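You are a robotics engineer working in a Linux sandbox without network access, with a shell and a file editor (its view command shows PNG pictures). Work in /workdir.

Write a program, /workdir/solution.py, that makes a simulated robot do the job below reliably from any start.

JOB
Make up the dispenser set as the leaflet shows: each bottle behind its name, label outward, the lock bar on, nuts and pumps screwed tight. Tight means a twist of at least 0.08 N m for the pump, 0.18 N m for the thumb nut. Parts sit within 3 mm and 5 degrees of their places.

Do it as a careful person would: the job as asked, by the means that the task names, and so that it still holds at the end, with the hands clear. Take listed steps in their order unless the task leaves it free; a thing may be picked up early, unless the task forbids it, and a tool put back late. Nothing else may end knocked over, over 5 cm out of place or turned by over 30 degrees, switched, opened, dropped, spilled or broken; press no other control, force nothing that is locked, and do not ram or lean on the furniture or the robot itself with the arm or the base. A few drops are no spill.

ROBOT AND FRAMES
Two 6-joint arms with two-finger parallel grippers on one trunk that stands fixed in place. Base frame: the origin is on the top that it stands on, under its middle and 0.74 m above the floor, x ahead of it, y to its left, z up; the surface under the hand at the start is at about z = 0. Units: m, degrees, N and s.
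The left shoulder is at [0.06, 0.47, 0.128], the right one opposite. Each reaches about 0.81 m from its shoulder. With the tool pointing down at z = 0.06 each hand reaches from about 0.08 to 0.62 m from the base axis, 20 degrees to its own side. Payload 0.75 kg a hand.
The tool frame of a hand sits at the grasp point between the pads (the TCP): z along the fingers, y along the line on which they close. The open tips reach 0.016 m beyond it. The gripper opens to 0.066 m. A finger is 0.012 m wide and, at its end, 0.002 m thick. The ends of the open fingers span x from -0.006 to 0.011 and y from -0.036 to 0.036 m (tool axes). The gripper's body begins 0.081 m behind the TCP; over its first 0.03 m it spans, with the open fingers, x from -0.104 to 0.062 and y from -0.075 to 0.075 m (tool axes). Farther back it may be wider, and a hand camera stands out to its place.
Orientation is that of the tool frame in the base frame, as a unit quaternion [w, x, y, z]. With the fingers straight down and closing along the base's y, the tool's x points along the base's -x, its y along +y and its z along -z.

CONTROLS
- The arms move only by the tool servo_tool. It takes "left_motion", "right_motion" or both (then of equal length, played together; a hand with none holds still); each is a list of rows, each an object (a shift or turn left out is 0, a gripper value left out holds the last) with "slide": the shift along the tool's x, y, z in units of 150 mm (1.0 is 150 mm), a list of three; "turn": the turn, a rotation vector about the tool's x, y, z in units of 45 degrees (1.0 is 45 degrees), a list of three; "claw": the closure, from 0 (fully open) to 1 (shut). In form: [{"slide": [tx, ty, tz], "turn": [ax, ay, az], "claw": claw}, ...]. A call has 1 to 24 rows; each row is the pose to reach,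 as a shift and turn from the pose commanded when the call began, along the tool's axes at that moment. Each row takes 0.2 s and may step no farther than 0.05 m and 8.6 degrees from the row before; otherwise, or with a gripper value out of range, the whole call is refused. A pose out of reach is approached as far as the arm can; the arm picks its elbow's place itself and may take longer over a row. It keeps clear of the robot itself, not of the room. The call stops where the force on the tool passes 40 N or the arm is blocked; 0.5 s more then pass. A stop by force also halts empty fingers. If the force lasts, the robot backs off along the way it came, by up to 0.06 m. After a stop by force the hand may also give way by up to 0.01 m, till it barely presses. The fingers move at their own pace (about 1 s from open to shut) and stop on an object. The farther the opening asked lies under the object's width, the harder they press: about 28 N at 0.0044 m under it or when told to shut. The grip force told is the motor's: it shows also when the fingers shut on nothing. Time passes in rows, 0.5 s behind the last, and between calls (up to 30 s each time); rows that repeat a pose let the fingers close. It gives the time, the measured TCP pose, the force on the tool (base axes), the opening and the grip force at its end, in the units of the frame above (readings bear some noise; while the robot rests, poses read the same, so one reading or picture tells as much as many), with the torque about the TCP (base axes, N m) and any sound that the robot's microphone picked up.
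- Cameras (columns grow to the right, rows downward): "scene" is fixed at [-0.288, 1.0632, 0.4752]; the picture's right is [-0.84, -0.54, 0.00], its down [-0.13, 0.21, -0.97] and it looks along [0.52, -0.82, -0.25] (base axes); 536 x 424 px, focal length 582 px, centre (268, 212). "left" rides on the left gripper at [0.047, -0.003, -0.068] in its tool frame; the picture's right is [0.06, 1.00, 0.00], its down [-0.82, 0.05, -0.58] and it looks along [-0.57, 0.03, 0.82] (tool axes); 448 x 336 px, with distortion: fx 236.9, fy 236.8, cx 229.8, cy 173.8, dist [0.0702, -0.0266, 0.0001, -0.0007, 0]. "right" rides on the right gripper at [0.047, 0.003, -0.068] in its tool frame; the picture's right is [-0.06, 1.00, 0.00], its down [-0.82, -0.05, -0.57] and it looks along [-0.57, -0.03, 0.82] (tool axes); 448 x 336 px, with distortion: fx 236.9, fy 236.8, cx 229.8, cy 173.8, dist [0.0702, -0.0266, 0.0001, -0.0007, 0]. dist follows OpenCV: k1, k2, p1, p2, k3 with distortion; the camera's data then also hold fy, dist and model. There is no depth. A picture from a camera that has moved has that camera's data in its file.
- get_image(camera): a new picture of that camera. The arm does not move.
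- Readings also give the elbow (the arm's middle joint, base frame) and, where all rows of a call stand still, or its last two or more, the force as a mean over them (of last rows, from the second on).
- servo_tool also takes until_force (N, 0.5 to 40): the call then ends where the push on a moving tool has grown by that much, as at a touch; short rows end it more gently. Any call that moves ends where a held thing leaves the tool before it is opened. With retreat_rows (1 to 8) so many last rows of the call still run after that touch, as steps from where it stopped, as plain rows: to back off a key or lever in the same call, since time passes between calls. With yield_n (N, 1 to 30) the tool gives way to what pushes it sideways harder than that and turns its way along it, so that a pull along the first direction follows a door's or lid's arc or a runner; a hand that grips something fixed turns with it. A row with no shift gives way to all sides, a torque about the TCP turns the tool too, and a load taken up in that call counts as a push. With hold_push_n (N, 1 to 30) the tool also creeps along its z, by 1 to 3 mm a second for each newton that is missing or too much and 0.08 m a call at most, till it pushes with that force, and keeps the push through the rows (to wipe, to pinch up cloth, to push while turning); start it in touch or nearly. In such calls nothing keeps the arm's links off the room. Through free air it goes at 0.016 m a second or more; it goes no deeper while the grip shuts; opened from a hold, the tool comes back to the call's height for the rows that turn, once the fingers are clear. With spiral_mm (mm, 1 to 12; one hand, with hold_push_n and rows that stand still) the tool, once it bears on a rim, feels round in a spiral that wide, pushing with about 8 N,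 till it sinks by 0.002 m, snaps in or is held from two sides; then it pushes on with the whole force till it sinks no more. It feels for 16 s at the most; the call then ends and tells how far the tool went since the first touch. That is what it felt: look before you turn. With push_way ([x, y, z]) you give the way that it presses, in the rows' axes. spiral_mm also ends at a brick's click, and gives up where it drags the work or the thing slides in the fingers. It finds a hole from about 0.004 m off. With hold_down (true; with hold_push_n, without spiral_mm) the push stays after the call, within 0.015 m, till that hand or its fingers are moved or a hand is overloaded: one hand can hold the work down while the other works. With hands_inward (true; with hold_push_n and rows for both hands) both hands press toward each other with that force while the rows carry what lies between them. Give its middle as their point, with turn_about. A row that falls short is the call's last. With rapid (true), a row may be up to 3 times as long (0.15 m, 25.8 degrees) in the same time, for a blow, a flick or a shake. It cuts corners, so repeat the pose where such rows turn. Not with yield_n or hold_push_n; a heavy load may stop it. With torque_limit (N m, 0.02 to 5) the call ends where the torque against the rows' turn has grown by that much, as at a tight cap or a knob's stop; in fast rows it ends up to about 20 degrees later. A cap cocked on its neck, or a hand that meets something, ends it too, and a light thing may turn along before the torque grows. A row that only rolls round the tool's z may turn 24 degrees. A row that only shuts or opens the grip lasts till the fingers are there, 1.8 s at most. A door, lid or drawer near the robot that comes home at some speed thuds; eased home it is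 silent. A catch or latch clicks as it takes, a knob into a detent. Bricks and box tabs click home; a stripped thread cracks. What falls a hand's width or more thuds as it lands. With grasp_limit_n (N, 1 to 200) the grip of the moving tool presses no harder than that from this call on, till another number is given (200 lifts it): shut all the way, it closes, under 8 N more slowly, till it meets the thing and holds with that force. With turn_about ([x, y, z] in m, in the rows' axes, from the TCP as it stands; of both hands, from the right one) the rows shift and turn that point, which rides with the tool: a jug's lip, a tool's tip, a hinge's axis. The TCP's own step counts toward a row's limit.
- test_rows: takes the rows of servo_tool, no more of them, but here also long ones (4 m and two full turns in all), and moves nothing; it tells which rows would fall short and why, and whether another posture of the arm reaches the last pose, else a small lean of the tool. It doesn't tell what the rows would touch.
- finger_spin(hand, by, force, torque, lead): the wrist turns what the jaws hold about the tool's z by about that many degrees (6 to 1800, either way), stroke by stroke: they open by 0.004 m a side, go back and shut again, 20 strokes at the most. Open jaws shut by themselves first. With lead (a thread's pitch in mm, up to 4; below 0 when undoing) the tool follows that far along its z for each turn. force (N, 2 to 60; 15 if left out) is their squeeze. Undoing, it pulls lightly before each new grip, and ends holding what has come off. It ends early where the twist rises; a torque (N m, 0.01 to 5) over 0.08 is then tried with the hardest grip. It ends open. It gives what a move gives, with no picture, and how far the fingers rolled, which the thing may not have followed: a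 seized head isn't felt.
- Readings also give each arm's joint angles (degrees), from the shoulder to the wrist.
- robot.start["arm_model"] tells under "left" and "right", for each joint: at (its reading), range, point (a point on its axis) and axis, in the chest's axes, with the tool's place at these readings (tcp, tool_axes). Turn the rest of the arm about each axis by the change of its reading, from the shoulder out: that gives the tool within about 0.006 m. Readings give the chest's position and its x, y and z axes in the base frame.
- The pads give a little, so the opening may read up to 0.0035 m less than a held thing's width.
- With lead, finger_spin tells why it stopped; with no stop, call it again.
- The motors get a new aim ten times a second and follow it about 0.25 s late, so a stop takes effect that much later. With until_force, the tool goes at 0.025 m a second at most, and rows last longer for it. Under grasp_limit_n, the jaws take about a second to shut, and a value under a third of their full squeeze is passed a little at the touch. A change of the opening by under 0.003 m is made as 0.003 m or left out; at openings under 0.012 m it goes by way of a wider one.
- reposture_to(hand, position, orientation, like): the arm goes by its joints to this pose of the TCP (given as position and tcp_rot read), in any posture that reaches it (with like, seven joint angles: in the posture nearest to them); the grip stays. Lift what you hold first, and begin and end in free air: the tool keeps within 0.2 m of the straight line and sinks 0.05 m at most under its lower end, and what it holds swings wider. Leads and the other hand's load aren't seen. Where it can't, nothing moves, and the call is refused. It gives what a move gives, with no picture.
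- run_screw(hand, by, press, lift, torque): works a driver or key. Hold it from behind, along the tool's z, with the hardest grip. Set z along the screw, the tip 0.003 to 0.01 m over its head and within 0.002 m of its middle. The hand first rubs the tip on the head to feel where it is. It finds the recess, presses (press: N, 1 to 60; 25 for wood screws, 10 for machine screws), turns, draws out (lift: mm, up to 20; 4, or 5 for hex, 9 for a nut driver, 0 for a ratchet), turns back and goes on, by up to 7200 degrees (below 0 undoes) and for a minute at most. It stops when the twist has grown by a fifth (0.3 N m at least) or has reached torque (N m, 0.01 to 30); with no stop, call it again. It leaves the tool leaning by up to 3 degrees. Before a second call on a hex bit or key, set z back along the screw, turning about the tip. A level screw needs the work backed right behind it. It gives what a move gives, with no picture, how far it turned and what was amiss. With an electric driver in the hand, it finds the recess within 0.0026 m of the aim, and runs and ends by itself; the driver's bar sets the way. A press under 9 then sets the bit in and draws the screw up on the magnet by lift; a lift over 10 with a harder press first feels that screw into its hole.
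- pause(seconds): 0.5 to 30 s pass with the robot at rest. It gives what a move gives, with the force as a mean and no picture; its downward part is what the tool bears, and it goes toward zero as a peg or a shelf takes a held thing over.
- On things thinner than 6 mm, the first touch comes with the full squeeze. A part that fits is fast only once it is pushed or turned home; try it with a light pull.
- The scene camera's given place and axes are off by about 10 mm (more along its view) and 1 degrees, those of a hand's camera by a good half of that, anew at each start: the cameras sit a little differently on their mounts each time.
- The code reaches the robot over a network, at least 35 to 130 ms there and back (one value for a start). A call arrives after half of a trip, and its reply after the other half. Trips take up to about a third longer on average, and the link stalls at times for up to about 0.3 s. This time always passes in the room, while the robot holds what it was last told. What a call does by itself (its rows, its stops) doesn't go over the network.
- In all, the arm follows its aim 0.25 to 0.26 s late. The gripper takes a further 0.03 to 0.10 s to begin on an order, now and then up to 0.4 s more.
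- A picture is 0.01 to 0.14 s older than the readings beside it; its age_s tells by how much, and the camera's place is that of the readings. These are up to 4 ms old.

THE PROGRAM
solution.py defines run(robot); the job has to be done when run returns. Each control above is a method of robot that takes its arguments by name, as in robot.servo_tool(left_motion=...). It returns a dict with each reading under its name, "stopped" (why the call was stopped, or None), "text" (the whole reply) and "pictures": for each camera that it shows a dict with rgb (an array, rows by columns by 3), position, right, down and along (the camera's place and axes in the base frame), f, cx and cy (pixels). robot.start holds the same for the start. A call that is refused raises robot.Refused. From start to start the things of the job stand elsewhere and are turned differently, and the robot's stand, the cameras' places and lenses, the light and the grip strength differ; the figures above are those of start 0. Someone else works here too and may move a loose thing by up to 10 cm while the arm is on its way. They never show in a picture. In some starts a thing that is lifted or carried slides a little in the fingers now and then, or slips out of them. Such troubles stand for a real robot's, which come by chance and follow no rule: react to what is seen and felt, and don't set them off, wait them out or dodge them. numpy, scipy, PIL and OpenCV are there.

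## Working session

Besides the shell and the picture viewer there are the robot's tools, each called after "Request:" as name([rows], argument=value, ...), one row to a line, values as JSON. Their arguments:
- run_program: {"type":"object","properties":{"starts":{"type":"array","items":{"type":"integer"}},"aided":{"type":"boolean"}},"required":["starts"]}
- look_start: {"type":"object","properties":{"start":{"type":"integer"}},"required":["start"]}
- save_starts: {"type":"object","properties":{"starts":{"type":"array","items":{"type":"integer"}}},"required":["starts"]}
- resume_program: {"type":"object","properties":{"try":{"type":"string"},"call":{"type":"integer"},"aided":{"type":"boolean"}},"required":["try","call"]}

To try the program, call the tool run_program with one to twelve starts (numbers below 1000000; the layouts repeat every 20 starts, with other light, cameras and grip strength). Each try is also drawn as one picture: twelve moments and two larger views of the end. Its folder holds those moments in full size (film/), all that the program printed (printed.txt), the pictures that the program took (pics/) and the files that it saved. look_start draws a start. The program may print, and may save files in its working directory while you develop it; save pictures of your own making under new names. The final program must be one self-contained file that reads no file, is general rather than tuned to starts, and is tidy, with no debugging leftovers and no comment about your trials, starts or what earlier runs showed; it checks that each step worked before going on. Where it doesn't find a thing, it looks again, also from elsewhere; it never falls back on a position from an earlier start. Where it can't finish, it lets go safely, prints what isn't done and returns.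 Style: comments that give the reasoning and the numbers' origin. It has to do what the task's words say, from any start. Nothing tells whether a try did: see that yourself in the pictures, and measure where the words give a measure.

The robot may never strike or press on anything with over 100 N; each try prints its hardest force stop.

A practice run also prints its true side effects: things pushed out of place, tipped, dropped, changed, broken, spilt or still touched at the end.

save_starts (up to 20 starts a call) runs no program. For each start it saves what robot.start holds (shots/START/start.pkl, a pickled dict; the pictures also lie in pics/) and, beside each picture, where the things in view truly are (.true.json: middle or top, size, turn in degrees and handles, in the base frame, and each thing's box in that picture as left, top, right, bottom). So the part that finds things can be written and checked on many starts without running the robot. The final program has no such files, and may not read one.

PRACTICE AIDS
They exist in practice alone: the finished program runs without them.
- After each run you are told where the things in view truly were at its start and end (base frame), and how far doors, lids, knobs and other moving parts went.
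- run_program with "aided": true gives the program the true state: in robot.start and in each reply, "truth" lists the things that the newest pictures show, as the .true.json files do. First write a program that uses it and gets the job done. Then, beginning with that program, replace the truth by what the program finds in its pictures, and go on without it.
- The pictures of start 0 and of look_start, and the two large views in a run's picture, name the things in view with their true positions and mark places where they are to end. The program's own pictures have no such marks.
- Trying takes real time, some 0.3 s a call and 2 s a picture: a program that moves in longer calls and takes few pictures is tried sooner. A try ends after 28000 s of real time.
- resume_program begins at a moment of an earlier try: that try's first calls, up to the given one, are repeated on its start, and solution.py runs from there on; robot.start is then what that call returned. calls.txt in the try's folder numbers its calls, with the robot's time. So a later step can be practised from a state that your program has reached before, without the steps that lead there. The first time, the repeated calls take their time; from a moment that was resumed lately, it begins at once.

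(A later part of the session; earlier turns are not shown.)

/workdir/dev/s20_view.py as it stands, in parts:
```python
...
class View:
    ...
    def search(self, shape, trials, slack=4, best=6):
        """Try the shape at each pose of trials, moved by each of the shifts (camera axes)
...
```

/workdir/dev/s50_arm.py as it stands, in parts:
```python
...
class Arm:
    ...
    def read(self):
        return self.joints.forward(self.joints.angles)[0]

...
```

View /workdir/tmp/m.png

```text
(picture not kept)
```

```bash
cd /workdir; cat dev/s50_arm.py
```

```text
# ---------------------------------------------------------------- arms

JOINTS = [0, 1, 3, 4, 5, 6]     # the third of the seven listed joints is fixed
SLIDE, TURN = 0.15, 45 * DEG    # the units of a row
GAPE = 66 * MM
DOWN = pose(turn=(0, np.pi, 0))
PADS = mm(2.5, 0, 0)            # the line midway between the fingertips, in the tool's frame
PINCH = mm(2.5, 0, 12)          # the point on it at which they bear
# The corners of the fingertips, and those of the gripper's body, rail and camera.
TIPS = mm(*itertools.product((-2.5, 7.5), (-1, 1), (16,)))
CORNERS = mm(*itertools.product((-110, 35), (-28, 28), (-88,)),
             *itertools.product((-16, 16), (-77, 77), (-79,)), (68, 0, -83), (63, 0, -72))
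WRIST = (0, 0, -0.2)            # where the last three axes meet, in the tool's frame
# Upper arm and forearm span 0.604 m when straight; the arm still tracks well at 0.599.
STRETCH = 0.598
# A wall stands 0.08 m beyond the right shoulder, and elbow and wrist are 0.07 m wide.
ELBOW_LIMIT = -0.497
# Friction leaves a joint short of its aim, whichever way it came. The figures are 0.7 of
# that play, since too much allowance would make a correction overshoot.
PLAY = np.array([0.1, 0.38, 0.38, 0.1, 0.1, 0.35]) * DEG
# How far each joint gives under a load, per N m.
GIVE = np.array([0, 1.0, 0.5, 1.5, 1.5, 0]) * DEG
# How far the aims of shoulder and elbow lie off per N m that their motors strain.
STRAIN = np.array([0, 0.53, 0.53, 0, 0, 0]) * DEG
# What joint zeros alone leave unexplained of the hand's true pose.
WANDER = spread_of((1.5, 1.5, 2.0), 0.3)


def hand_pose(position, heading, lean=0.0):
    """Fingers down, the camera looking toward heading, the tips leant that way."""
    return upright(*position, heading) @ pose(turn=(0, -lean, 0)) @ DOWN


def lean_of(T):
    """How far the fingers are from pointing straight down."""
    return np.pi - tilt_of(T)


def shifted(T, shift):
    return pose(shift) @ T


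def raised(T, height):
    """The pose moved straight up to this height, if it is lower."""
    return shifted(T, UP * max(0, height - T[2, 3]))


def fingers(opening):
    """The outline of both fingers in the tool's frame, as the hand's camera sees it."""
    rows = []
    for s in (-1, 1):
        def at(x, y, z):
            return mm(x, 0, z) + (0, s * (opening / 2 + y * MM), 0)
        rows += [stroke(at(7.35, 0, 16), at(-2.35, 0, 16), (0, s, 0)),
                 stroke(at(7.35, 2, 16), at(13.7, 16.1, -16), (-1, 0, 0)),
                 stroke(at(-2.35, 0, 16), at(-15.2, 3.5, -20), (0, s, 0))]
    return Group([Mark(np.vstack(rows), (0, 0, -1))])


def finger_hulls(opening):
    """Points whose hull takes in a finger, with 1 mm to spare, for each finger."""
    hull = mm((6.2, -0.8, 17), (6.2, 4, 17), (-4.6, -0.8, 17), (-4.6, 4, 17), (14.5, -0.8, -24),
              (14.5, 22, -24), (-19, 3, -24), (-19, 22, -24), (17, -0.8, -38), (17, 50, -30),
              (-35, 3, -60), (-35, 50, -60)) + (0, opening / 2, 0)
    return hull, hull * (1, -1, 1)


def hand_clearance(points, opening):
    """About how near these points (tool frame) come to the hand, whose outline is
    as the other hand's camera shows it."""
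    x, y, z = points[:, 0], np.abs(points[:, 1]), points[:, 2]
    back = np.clip(16 * MM - z, 0, 66 * MM)     # the fingers thicken behind their tips
    out = y - opening / 2
    finger = np.max([z - 16 * MM, 0.95 * (x - 7.5 * MM - 0.33 * back), 0.95 * (-2.5 * MM - 0.37 * back - x),
                     0.09 * back - out, 0.9 * (out - 2 * MM - 0.44 * back)], axis=0)
    rail = np.max([z + 79 * MM, np.abs(x) - 16 * MM, y - 77 * MM], axis=0)
    body = np.max([z + 88 * MM, x - 35 * MM, -110 * MM - x, y - 28 * MM], axis=0)
    camera = np.linalg.norm(points - mm(52, 0, -83), axis=1) - 16 * MM
    return np.min([finger, rail, body, camera], initial=1.0)


class Joints(Frame):
    """The tool's frame as the joints place it; its errors are the joints' zeros."""

    def __init__(self, belief, model, chest):
        # The hand is read 2 to 6 degrees wrong, most of which lies in the wrist's light joints.
        super().__init__(belief, spread=np.diag((np.array([2, 0.7, 0.7, 4, 2, 2.5]) * DEG) ** 2))
        self.zeros = np.zeros(6)
        self.model_angles = np.array(model["at"])[JOINTS] * DEG
        self.limits = np.array(model["range"])[JOINTS] * DEG
        self.limits[4, 0] = 12 * DEG    # with a straight wrist, small moves would spin the forearm
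        self.points = np.array(model["point"])[JOINTS] + chest
        self.axes = [unit(model["axis"][j]) for j in JOINTS]
        turn = Rotation.from_matrix(np.array(model["tool_axes"]).T).as_rotvec()
        self.model_tool = pose(np.array(model["tcp"]) + chest, turn)
        self.shoulder = self.points[1]
        self.angles = self.model_angles

    @property
    def sense(self):
        """Whether the last joint counts with (1) or against (-1) a turn about the tool's z."""
        return np.sign(self.axes[5] @ self.model_tool[:3, 2])

    def forward(self, angles):
        """The tool's pose, its motion (in its axes) with each joint, and the joints' places."""
        T, axes, points = np.eye(4), np.empty((6, 3)), np.empty((6, 3))
        for j, angle in enumerate(angles - self.model_angles):
            axes[j], points[j] = T[:3, :3] @ self.axes[j], carry(T, self.points[j])
            step = pose(turn=self.axes[j] * angle)
            step[:3, 3] = self.points[j] - step[:3, :3] @ self.points[j]
            T = T @ step
        T = T @ self.model_tool
        back = T[:3, :3].T
        return T, np.vstack([back @ np.cross(axes, T[:3, 3] - points).T, back @ axes.T]), points

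    def rightmost(self, angles):
        """The least y of elbow and wrist."""
        return self.forward(angles)[2][2:5, 1].min()

    def guess(self, T):
        """Angles to solve from: elbow up, the waist facing the wrist, the roll about right."""
        def bearings(T):
            return np.array([heading_of(carry(T, WRIST) - self.shoulder), heading_of(T[:3, 0])])

        swing, turn = bearings(T) - bearings(self.model_tool)
        waist = self.model_angles[0] + self.axes[0][2] * swing
        roll = self.model_angles[5] + self.axes[5][2] * (turn - swing)
        return np.array([waist, 0.3, 1.2, 0, 1.6, roll])

    def backward(self, T, angles):
        """The angles nearest to these that bring the tool to T, or None."""
        for _ in range(25):
            now, J, _ = self.forward(angles)
            error = six(inverse(now) @ T)
            if np.abs(error).max() < 1e-5:
                return angles
            step = np.linalg.solve(J.T @ J + 1e-6 * np.eye(6), J.T @ error)
            angles = angles + step / max(1, np.abs(step).max() / 0.5)
        return None

    def local(self):
        return self.forward(self.angles + self.zeros)[:2]

    def correct(self, change):
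        self.zeros = self.zeros + change


class Arm:
    """One arm, moved to true poses: joint zeros, sag and play are allowed for."""

    def __init__(self, robot, side, belief):
        self.robot, self.side, start = robot, side, robot.start
        self.sign = 1 if side == "left" else -1
        self.joints = Joints(belief, start["arm_model"][side], np.array(start["chest position"]))
        self.hand = Frame(belief, self.joints, spread=WANDER)
        self.take(start)
        self.read_then = self.read()
        self.told_mount = inverse(self.read_then) @ View(start["pictures"][side]).told
        # The camera sits about 5 mm and half a degree off its given place.
        self.camera = Frame(belief, self.hand, self.told_mount, spread_of(4.5, 0.4))
        self.fingers = Frame(belief, self.hand, spread=spread_of(0.5, 0.1))
        self.aim = self.joints.angles       # the angles last commanded
        self.adrift = False                 # whether those are only guessed
        self.sag = np.zeros(6)              # how far from its aim each joint rests, load aside
        self.held = None
        self.grasp = 0.0                    # the opening with which that was taken
        self.refuges = []                   # where to put it down if a step fails
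        self.idle = [0.11, 0.11]            # N m that the last joint reads when it turns freely

    def take(self, reply):
        """Keep this arm's readings from a reply."""
        w, x, y, z = reply[self.side + "_tcp_rot"]
        T = pose(reply[self.side + "_position"], Rotation.from_quat([x, y, z, w]).as_rotvec())
        self.joints.angles = np.array(reply[self.side + "_joint angles"])[JOINTS] * DEG
        self.refine(T)
        self.opening = reply[self.side + "_opening"]
        self.squeeze = reply[self.side + "_finger_force"]
        self.force = np.array(reply[self.side + "_wrist_force"])

    def refine(self, T):
        """A read pose is finer than the joint readings, which come in 0.1 degrees."""
        angles = self.joints.backward(T, self.joints.angles)
        if angles is not None:
            self.joints.angles = angles

    def read(self):
        return self.joints.forward(self.joints.angles)[0]

    @property
    def pose(self):
        return self.hand.pose

    @property
    def parked(self):
        """Whether the hand is far enough to its own side to leave the stand to the other."""
        return self.sign * self.pose[1, 3] > 0.28

    def overreach(self, T):
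        """How far the wrist would be beyond the arm's stretch."""
        return length(carry(T, WRIST) - self.joints.shoulder) - STRETCH

    def solve(self, T):
        """The readings at which the hand truly is at T, or None if it cannot get there."""
        if self.overreach(T) > 0:
            return None
        T = T @ inverse(self.hand.at)
        angles = self.joints.backward(T, self.joints.guess(T))
        if angles is None:
            return None
        angles = wrap(angles - self.joints.zeros)
        low, high = self.joints.limits.T
        if (angles < low + 3 * DEG).any() or (angles > high - 3 * DEG).any():
            return None
        return angles if self.joints.rightmost(angles) > ELBOW_LIMIT else None

    def eased(self, T, pivot=(0, 0, 0)):
        """T, leant about a point (tool axes) just enough to bring it within reach."""
        pivot = carry(T, pivot)
        axis = unit(np.cross(pivot - self.joints.shoulder, UP))
        for lean in np.arange(0, 31, 0.5) * DEG:
            leant = pose(pivot, axis * lean) @ pose(-pivot) @ T
            if self.overreach(leant) <= 0:
                return leant
        return T

    def outwards(self, T):
        """T and poses ever farther from the shoulder, for which the elbow folds back less."""
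        out = unit((T[:3, 3] - self.joints.shoulder) * (1, 1, 0))
        return (shifted(T, way * out) for way in np.arange(0, 0.1, 0.004))

    def aloft(self, T, height, pivot=(0, 0, 0)):
        """A pose in reach that is at least so high, and as nearly over T as can be."""
        T = self.eased(raised(T, height), pivot)
        return next((P for P in self.outwards(T) if self.solve(P) is not None), T)

    def skirting(self, T, angles, limit):
        """A pose on the way (near these angles), moved out till the elbow keeps to a limit."""
        for P in self.outwards(T):
            angles = self.joints.backward(P, angles)
            if angles is None or self.joints.rightmost(angles) > limit - 1 * MM:
                return P
        return T

    def hanging(self, angles):
        """How far the aim has to lie beyond these angles for the joints to rest at them."""
        T, J, _ = self.joints.forward(angles)
        return self.sag + GIVE * (self.held.kind.weight if self.held else 0) * (T[2, :3] @ J[:3])

    def call(self, control, **options):
        """Run a control and keep its readings. Rows count from the commanded pose, and
        after a stop or a row that fell short that is no longer known."""
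        try:
            reply = getattr(self.robot, control)(**options)
        except self.robot.Refused as refusal:
            self.aim, self.adrift = self.joints.angles + self.hanging(self.joints.angles), True
            raise Trouble(f"the robot refused a move: {refusal}")
        self.take(reply)
        reply["halted"] = reply["stopped"] or next((key for key in reply if "out of reach" in key), None)
        if reply["halted"] or "hold_push_n" in options:
            self.aim, self.adrift = self.joints.angles + self.hanging(self.joints.angles), True
        return reply

    def relax(self):
        """Take the strain off the arm by aiming, in absolute terms, at where it is."""
        before, aim = self.aim, self.joints.angles + self.hanging(self.joints.angles)
        T = self.joints.forward(aim)[0]
        x, y, z, w = Rotation.from_matrix(T[:3, :3]).as_quat().tolist()
        try:
            reply = self.call("reposture_to", hand=self.side, position=T[:3, 3].tolist(),
                              orientation=[w, x, y, z], like=np.insert(aim / DEG, 2, 0).tolist())
            if not reply["halted"]:
                self.aim, self.adrift = aim, False
        except Trouble:     # refused, so the same has to be done by rows
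            a = self.joints.forward(before)[0]
            self.aim = before
            self.play_rows([a @ unsix(s * six(inverse(a) @ T)) for s in (0.25, 0.5, 0.75, 1)], aim)

    def slacken(self):
        """In free air, shift the aim till the motors no longer strain against the joints' friction.
        They do so with up to 10 N, which would creep the stand along when the hand turns on it."""
        T, J, _ = self.joints.forward(self.joints.angles)
        force = self.force @ T[:3, :3]
        aim = self.aim + STRAIN * (np.r_[force, np.cross(WRIST, force)] @ J)
        was = self.force, self.pose  #DEV
        self.play_rows([self.joints.forward(aim)[0]], aim)
        note("slacken", before=was[0], after=self.force, moved=((self.pose - was[1])[:3, 3] / MM).round(1))  #DEV

    def play_rows(self, poses, aim, opening=None, **options):
        """Command these read poses, the last of which has the angles aim."""
        start = self.joints.forward(self.aim)[0]
        for first in range(0, len(poses), 24):
            rows, turn = [], np.zeros(3)
            for T in poses[first:first + 24]:
                step = six(inverse(start) @ T)
                # Past half a turn the rotation vector has to go on, not flip.
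                if step[3:] @ turn < 0 and length(turn) > 2:
                    step[3:] *= 1 - 2 * np.pi / length(step[3:])
                turn = step[3:]
                rows.append({"slide": (step[:3] / SLIDE).tolist(), "turn": (turn / TURN).tolist()})
                if opening is not None:
                    rows[-1]["claw"] = float(np.clip(1 - opening / GAPE, 0, 1))
            self.aim, start = aim, T
            reply = self.call("servo_tool", **{self.side + "_motion": rows}, **options)
            if reply["halted"]:
                break
        return reply

    def leg(self, start, end, pace):
        """Read poses from one set of angles to another, in a straight line if the wall allows."""
        # Turning as the joints would takes the wrist the way round that it can go.
        blend = [self.joints.forward(start + s * (end - start))[0] for s in np.linspace(0, 1, 7)]
        turn = 6 * max(length(six(inverse(a) @ b)[3:]) for a, b in zip(blend, blend[1:]))
        way = blend[-1][:3, 3] - blend[0][:3, 3]
        limit = min(ELBOW_LIMIT, self.joints.rightmost(start), self.joints.rightmost(end))
        fewest = int(max(length(way) / pace, turn / (8 * DEG))) + 1     # a row may turn 8.6 degrees
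        for count in range(fewest, 4 * fewest + 1, fewest):
            poses = blend[:1]
            for s in np.arange(1, count + 1) / count:
                angles = start + s * (end - start)
                T = self.joints.forward(angles)[0]
                T[:3, 3] = blend[0][:3, 3] + s * way
                poses.append(self.skirting(T, angles, limit))
            if all(length((b - a)[:3, 3]) < 0.045 for a, b in zip(poses, poses[1:])):
                break
        return poses[1:]

    def go(self, *targets, opening=None, pace=None):
        """Move in straight lines through these true poses."""
        pace = pace or (0.022 if self.held else 0.035)      # m a row, of 0.05 allowed
        if self.adrift:
            self.relax()
        # What has been learnt of the sag holds only nearby.
        self.sag *= np.exp(-length(targets[-1][:3, 3] - self.pose[:3, 3]) / 0.5)
        poses, aim, before = [], self.aim, self.joints.angles
        for T in targets:
            angles = self.solve(T)
            if angles is None:
                note("unreachable", T=T)  #DEV
                raise Trouble(f"the {self.side} hand cannot reach {T[:3, 3].round(3)}")
            new_aim = angles + self.hanging(angles) + PLAY * np.clip((angles - before) / (0.1 * DEG), -1, 1)
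            poses += self.leg(aim, new_aim, pace)
            aim, before = new_aim, angles
        was = self.joints.angles  #DEV
        reply = self.play_rows(poses + poses[-1:], aim, opening)    # a still row to come to rest
        note("go", side=self.side, T=targets[-1], at=self.pose, stopped=reply["halted"], arm=self, before=was)  #DEV
        if reply["halted"]:
            raise Trouble(f"the {self.side} arm was stopped: {reply['halted'][:80]}")

    def settle(self, T, within=1.5 * MM, points=((0, 0, 0),), tries=6, height=2.5 * MM):
        """Correct in free air till these points (tool axes) are within so much of where T
        puts them, sideways and in height. The joints stick and slip by 0.2 degrees,
        so this takes a few goes; it tells whether it got there."""
        for attempt in range(tries + 1):
            off = carry(self.pose, points) - carry(T, points)
            if np.linalg.norm(off[:, :2], axis=1).max() < within and abs(off[:, 2].mean()) < height:
                return True
            if attempt == tries:
                return False
            self.go(T)
            if self.pose[2, 3] > T[2, 3] + 0.01:    # in free air the hand never rests so high
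                raise Trouble(f"something is in the way of the {self.side} hand")
            self.sag += 0.6 * np.clip(self.solve(T) - self.joints.angles, -DEG, DEG)

    def stir(self, radii, sink, twist=0.0):
        """Circle three times about the commanded pose, the radius going from one value to
        the other, while sinking by so much; twist is a rocking about the upright."""
        start, s = self.joints.forward(self.aim)[0], np.arange(1, 23) / 22
        radius = np.interp(s, (0, 0.1, 0.95, 1), (0, *radii, 0))
        ways = np.c_[radius * np.cos(6 * np.pi * s), radius * np.sin(6 * np.pi * s), -sink * s]
        rocking = twist * np.sin(10 * np.pi * s)
        poses = [shifted(start @ pose(turn=(0, 0, rock)), way) for rock, way in zip(rocking, ways)]
        reply = self.play_rows(poses + poses[-1:], self.joints.backward(poses[-1], self.aim))
        if reply["halted"]:
            raise Trouble(f"the {self.side} arm was stopped: {reply['halted'][:80]}")

    @property
    def rolled(self):
        """The last joint's angle, counted the way that a screw is done up."""
        return self.joints.sense * self.joints.angles[5]

    def roll(self, angle, pace=23 * DEG, press=0.0, **options):
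        """Turn the last joint by so much, at pace a row as far as 22 rows allow, the hand
        first aiming deeper by press."""
        if self.adrift:
            self.relax()
        count = min(int(abs(angle) / pace) + 1, 22)
        turns = [angle * min(k / count, 1) for k in range(0 if press else 1, count + 2)]
        rows = [{"slide": [0, 0, press / SLIDE], "turn": [0, 0, float(turn / TURN)]} for turn in turns]
        self.aim = self.joints.backward(self.joints.forward(self.aim)[0] @ pose((0, 0, press)), self.aim)
        self.aim[5] += self.joints.sense * angle
        return self.call("servo_tool", **{self.side + "_motion": rows}, **options)

    def roll_range(self):
        """Between which angles the hand can roll where it is; the mast may be in the way."""
        ends = []
        for end in (-160 * DEG, 160 * DEG):
            turns = np.linspace(0, end - self.rolled, 25)
            rows = [{"turn": [0, 0, float(turn / TURN)]} for turn in turns[1:]]
            short = re.search(r"rows? (\d+)", self.robot.test_rows(**{self.side + "_motion": rows})["text"])
            ends.append(self.rolled + turns[max(int(short[1]) - 3, 0) if short else -1])
        return ends

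    def set_fingers(self, opening):
        """Open or shut the fingers, and wait for them."""
        self.play_rows([self.joints.forward(self.aim)[0]], self.aim, opening)

    def view(self, picture=None):
        """A picture from the hand's camera, the fingers masked."""
        view = View(picture or self.robot.get_image(camera=self.side)["pictures"][self.side])
        self.refine(view.told @ inverse(self.told_mount))
        # The wander is alike in poses within about 0.2 m and 140 degrees of each other.
        moved = six(inverse(self.read_then) @ self.read())
        apart = length(moved[:3]) ** 2 / 0.2 ** 2 + length(moved[3:]) ** 2 / 2.5 ** 2
        self.hand.fade(np.exp(-apart / 2 - 0.005), WANDER)
        self.read_then = self.read()
        view.arm, view.pose = self, self.camera.pose
        view.whole = view.free.copy()
        for hull in finger_hulls(self.opening):
            view.cover(carry(inverse(self.camera.at), hull))
        note("view", view=view)  #DEV
        return view
```

```bash
cd /workdir; ls -d runs/05[0-9]_* runs/06[0-9]_* runs/07*_* | wc -l; python3 - <<'E'
import glob,re,numpy as np
rows=[];lifts=[]
for f in sorted(glob.glob('runs/0[4-7][0-9]_*/dev.txt')):
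    L=open(f).read().split('\n')
    for i,l in enumerate(L):
        if 'spiral_mm' in l and 'CALL' in l:
            ms=[];name=None;j=i+1
            while j<len(L) and len(ms)<2:
                if ' measure ' in L[j]: ms.append(L[j])
                m=re.search(r'(OK |BAD) (pump|thumb nut)',L[j])
                if m: name=m[2]
                if 'TROUBLE' in L[j]: break
                j+=1
            if len(ms)<2: continue
            off=eval(ms[1][ms[1].index('{'):])
            nxt=next((x for x in L[j:j+8] if ' go [' in x or 'range' in x or 'TROUBLE' in x),'')
            acc='range' in nxt
            went=re.search(r'(went|sank|sunk)[^|]*',l)
            rows.append((f.split('/')[1],name,off['off'][0],acc,l[l.index(' t '):][:170]))
            if not acc and ' go [' in nxt: lifts.append((f.split('/')[1],name,nxt[:130]))
for n in ('pump','thumb nut'):
    R=[r for r in rows if r[1]==n]; A=np.array([r[2] for r in R if r[3]])
    print(n,len(R),'accepted',len(A),'z pct',np.percentile(A[:,2],[0,5,50,95,100]).round(1),'xy',np.percentile(np.hypot(A[:,0],A[:,1]),[50,95,100]).round(1))
    for r in R:
        if not r[3]: print('  ',r)
for l in lifts: print(l)
print(rows[-1]); print(rows[-4])
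E
grep -n "NECK_RIM" dev/s30_parts.py | head -3
```

```text
90
pump 158 accepted 156 z pct [3.7 4.8 6.4 8.6 9.7] xy [2.3 3.7 4.1]
   ('044_start3', 'pump', [5.7, 3.0, 12.2], False, ' t 857.7 the right tool went since the first touch: [-0.0009, -0.0039, -0.0001]')
   ('050_start202', 'pump', [-1.5, -3.9, 11.2], False, ' t 1116.4 the right tool went since the first touch: [0.0016, -0.0042, 0.0029]')
thumb nut 134 accepted 119 z pct [3.  4.4 5.9 8.  8.9] xy [0.9 1.8 3. ]
   ('040_start3', 'thumb nut', [0.7, -3.2, 15.4], False, ' t 345.9 the left tool went since the first touch: [-0.0005, -0.0043, -0.0056] | stopped in row 4 (left hand): it sank and bears again, or is held from two sides; the com')
   ('040_start3', 'thumb nut', [-0.0, 0.0, 6.0], False, ' t 362.4 the left tool went since the first touch: [0.0013, -0.004, -0.0076] | stopped in row 4 (left hand): it sank and bears again, or is held from two sides; the comma')
   ('041_start3', 'thumb nut', [1.5, -2.3, 8.4], False, ' t 341.0 the left tool went since the first touch: [-0.001, 0.0018, -0.0058] | stopped in row 4 (left hand): it sank and bears again, or is held from two sides; the comma')
   ('041_start3', 'thumb nut', [1.4, -1.9, 8.3], False, ' t 371.4 the left tool went since the first touch: [-0.0032, 0.0037, -0.0062] | stopped in row 4 (left hand): it sank and bears again, or is held from two sides; the comm')
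   ('041_start3', 'thumb nut', [1.7, -2.1, 8.5], False, ' t 402.5 the left tool went since the first touch: [-0.004, 0.0028, -0.0061] | stopped in row 4 (left hand): it sank and bears again, or is held from two sides; the comma')
   ('041_start3', 'thumb nut', [-1.1, -2.1, 14.5], False, ' t 436.5 the left tool went since the first touch: [-0.0003, -0.0008, -0.0008]')
   ('042_start9', 'thumb nut', [1.8, -2.2, 8.9], False, ' t 311.6 the left tool went since the first touch: [-0.0009, 0.0009, -0.0051] | stopped in row 4 (left hand): it sank and bears again, or is held from two sides; the comm')
   ('042_start9', 'thumb nut', [-4.5, 6.9, 7.4], False, ' t 327.8 the left tool went since the first touch: [0.0018, -0.002, -0.007] | stopped in row 4 (left hand): it sank and bears again, or is held from two sides; the comman')
   ('042_start9', 'thumb nut', [-0.8, -0.9, 13.9], False, ' t 356.1 the left tool went since the first touch: [-0.0013, 0.0023, -0.0002]')
   ('042_start9', 'thumb nut', [-2.2, 4.0, 12.6], False, ' t 384.0 the left tool went since the first touch: [0.0007, -0.0019, 0.0]')
   ('044_start3', 'thumb nut', [0.4, -0.9, 9.6], False, ' t 602.8 the left tool went since the first touch: [-0.0025, 0.0044, -0.0067] | stopped in row 4 (left hand): it sank and bears again, or is held from two sides; the comm')
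   ('044_start3', 'thumb nut', [0.8, -1.1, 9.9], False, ' t 623.3 the left tool went since the first touch: [-0.0022, 0.0026, -0.0062] | stopped in row 4 (left hand): it sank and bears again, or is held from two sides; the comm')
   ('052_start224', 'thumb nut', [-1.6, 1.6, 11.6], False, ' t 429.4 the left tool went since the first touch: [0.0007, -0.0022, -0.0003]')
   ('052_start225', 'thumb nut', [-1.7, 1.0, 12.9], False, ' t 383.9 the left tool went since the first touch: [-0.0002, -0.0018, -0.001]')
   ('060_start250', 'thumb nut', [-0.8, 2.4, 13.4], False, ' t 598.0 the left tool went since the first touch: [0.0026, -0.0026, -0.0002]')
('040_start3', 'thumb nut', '232 l go [330.6 16.5 152.6] hd -81 lean 29 off [-1.2 1.3 -7.3] [1.1 0.3 -0.2] F [3.4 -3.9 2.7] lag [-0.2 -1.3 -0.2 0.5 -0.3 -0.6] ')
('041_start3', 'thumb nut', '306 l go [331.3 11.5 179.1] hd -79 lean 1 off [-0.2 0.8 0.3] [-0.1 -0.2 -0.1] F [-6.9 11.2 -5.7] lag [-0.0 -0.0 -2.3 0.0 1.1 0.1] ')
('042_start9', 'thumb nut', '222 l go [339.6 21.2 163.6] hd -79 lean 1 off [-0.4 0.3 -6.6] [0.4 0.4 -0.0] F [-5.0 7.4 -2.9] lag [-0.0 -0.4 -1.5 -0.2 0.7 0.2] m')
('042_start9', 'thumb nut', '235 l go [347.1 15.2 163.2] hd -80 lean 10 off [2.1 -1.2 0.8] [-0.6 -0.4 0.0] F [1.8 -2.9 -3.0] lag [-0.3 -2.0 -1.1 -0.1 0.1 0.3] ')
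('042_start9', 'thumb nut', '248 l go [342.3 23.2 170.0] hd -78 lean 10 off [0.9 -0.7 2.0] [-0.3 -0.2 0.3] F [-2.3 4.8 -3.3] lag [-0.1 -1.1 -0.9 0.0 -0.1 0.1] ')
('042_start9', 'thumb nut', '261 l go [343.7 19.6 167.9] hd -80 lean 11 off [-0.2 0.7 -1.9] [0.2 0.2 -0.0] F [0.4 0.9 -2.8] lag [0.2 -1.6 -1.3 0.0 0.2 0.3] mv ')
('044_start3', 'thumb nut', '398 l go [91.4 -27.9 176.8] hd -76 lean 2 off [-0.1 -1.2 0.0] [0.0 -0.0 -0.2] F [0.4 2.3 -2.2] lag [0.1 -1.3 -0.7 -0.1 -0.1 -0.1] ')
('044_start3', 'thumb nut', '409 l go [90.8 -27.9 176.9] hd -77 lean 4 off [-0.7 0.6 -1.5] [0.6 0.1 -0.2] F [-0.2 5.3 -3.8] lag [0.0 -1.6 -0.5 -0.1 -0.6 -0.2] ')
('044_start3', 'pump', '521 r go [272.0 8.4 177.2] hd 106 lean 0 off [-0.9 -1.2 -6.9] [-0.6 0.3 0.0] F [-4.6 -9.0 -3.5] lag [-0.1 -0.1 -1.9 0.0 0.8 0.4] m')
('050_start202', 'pump', '632 r go [283.8 24.1 175.7] hd 104 lean 0 off [-0.2 -0.3 1.1] [-0.1 -0.1 -0.0] F [-5.0 -12.0 -4.3] lag [-0.3 -0.7 -0.8 0.1 0.0 -0.')
('052_start224', 'thumb nut', '263 l go [331.1 12.0 178.7] hd -82 lean 7 off [0.0 0.3 3.1] [-0.3 -0.0 -0.1] F [-4.3 7.8 -3.6] lag [-0.1 -0.6 -1.2 -0.1 0.2 0.5] m')
('052_start225', 'thumb nut', '245 l go [345.4 21.1 178.4] hd -77 lean 2 off [-0.4 0.6 5.5] [-0.4 -0.1 -0.0] F [-3.9 6.4 -2.1] lag [-0.1 -0.8 -0.6 -0.1 -0.2 0.3]')
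('060_start250', 'thumb nut', '385 l go [104.9 -23.9 177.5] hd -78 lean 2 off [-0.8 0.4 1.0] [0.3 0.2 0.0] F [-0.6 1.9 -3.5] lag [0.2 -1.9 -0.6 -0.1 -0.4 -0.3] m')
('073_start257', 'pump', [-1.2, -1.7, 5.9], True, ' t 1268.0 the right tool went since the first touch: [0.0007, -0.0028, -0.0012]')
('073_start257', 'thumb nut', [0.2, 0.4, 6.1], True, ' t 662.4 the left tool went since the first touch: [-0.0014, 0.0029, -0.0064] | stopped in row 4 (left hand): it sank and bears again, or is held from two sides; the comm')
17:NECK_RIM = 14 * MM          # how high over its place a pump rests on top of the neck
```

```bash
cd /workdir; cat dev/s70_moves.py; grep -h "lettering" runs/05[27]_*/dev.txt runs/060_*/dev.txt runs/073_*/dev.txt | sed -e 's/.*faces.: //' | python3 -c "
import sys,numpy as np
v=[x for l in sys.stdin for x in eval(l.strip()[:-1]).values()]
v=np.array(v); print(len(v)); print(np.histogram(v,[-1,0,.02,.04,.06,.08,.1,.12,.15,.18,.22,.26,.3,.4,.5,1]))"
```

```text
# ---------------------------------------------------------------- getting about

HEADINGS = np.arange(0, 360, 15) * DEG


class Worker(Scene):
    """Moves that keep clear of the parts, and looks from where they can be seen."""

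    def other(self, arm):
        return self.right if arm is self.left else self.left

    def ceiling(self, arm, *poses):
        """The height at which the hand with what it holds, turned as it is or as in these
        poses, passes 0.02 m over everything."""
        parts = [thing for thing in self.things if thing.known and thing is not arm.held]
        tops = [carry(part.pose, part.kind.skin)[:, 2].max() for part in parts]
        # Parts not seen yet are no higher than a pump in its rack, lost ones than a pump on a neck.
        lost = any(thing.touched and not (thing.known or thing.placed) for thing in self.things)
        tops.append(0.175 if lost else RACK_TOP + 0.04)
        load = [carry(arm.held.at, arm.held.kind.skin)] if arm.held else []
        points = np.vstack([TIPS, CORNERS, *load])
        return max(tops) + max(-(points @ T[2, :3]).min() for T in (arm.pose, *poses)) + 0.02

    def travel(self, arm, T, opening=None):
        """Go up, across and down to T; the other arm first gets out of the way."""
        if not self.other(arm).parked:
            self.park(self.other(arm))
        self.cross(arm, T, opening)

    def cross(self, arm, T, opening=None):
        height = self.ceiling(arm, T)
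        tip = arm.held.at[:3, 3] if arm.held else (0, 0, 0)
        ends = [arm.aloft(end, height, tip) for end in (arm.pose, T) if end[2, 3] < height - 0.004]
        arm.go(*ends, T, opening=opening)

    def park(self, arm):
        """Wait high over the arm's own tray."""
        self.cross(arm, hand_pose((0.33, arm.sign * 0.32, max(0.24, self.ceiling(arm))), 0))

    def vantages(self, arm, point, heading, distance, lean=0.0):
        """Poses in reach and in the clear from which to see a point, the best first."""
        height = self.ceiling(arm)
        for extra in (0, 12 * DEG, 24 * DEG):
            for turn in (0, 20, -20, 45, -45, 70, -70):
                T = vantage(point, heading + turn * DEG, distance, lean + extra)
                if T[2, 3] < height and (arm.held or self.clearance(T, GAPE) < 0.03):
                    T = raised(T, height)
                if arm.solve(T) is not None:
                    yield T

    def look_at(self, arm, point, heading, distance, lean=0.0):
        """A picture of a point from about this heading, or None if it is out of sight."""
        for T in self.vantages(arm, point, heading, distance, lean):
            self.travel(arm, T)
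            return arm.view()
        return None

    def outward(self, arm, point):
        """The heading from the arm's shoulder to a point."""
        return heading_of(point - arm.joints.shoulder)
184
(array([ 0,  0,  0,  0,  0,  0,  0,  2,  9, 35, 73, 45, 20,  0,  0]), array([-1.  ,  0.  ,  0.02,  0.04,  0.06,  0.08,  0.1 ,  0.12,  0.15,
        0.18,  0.22,  0.26,  0.3 ,  0.4 ,  0.5 ,  1.  ]))
```

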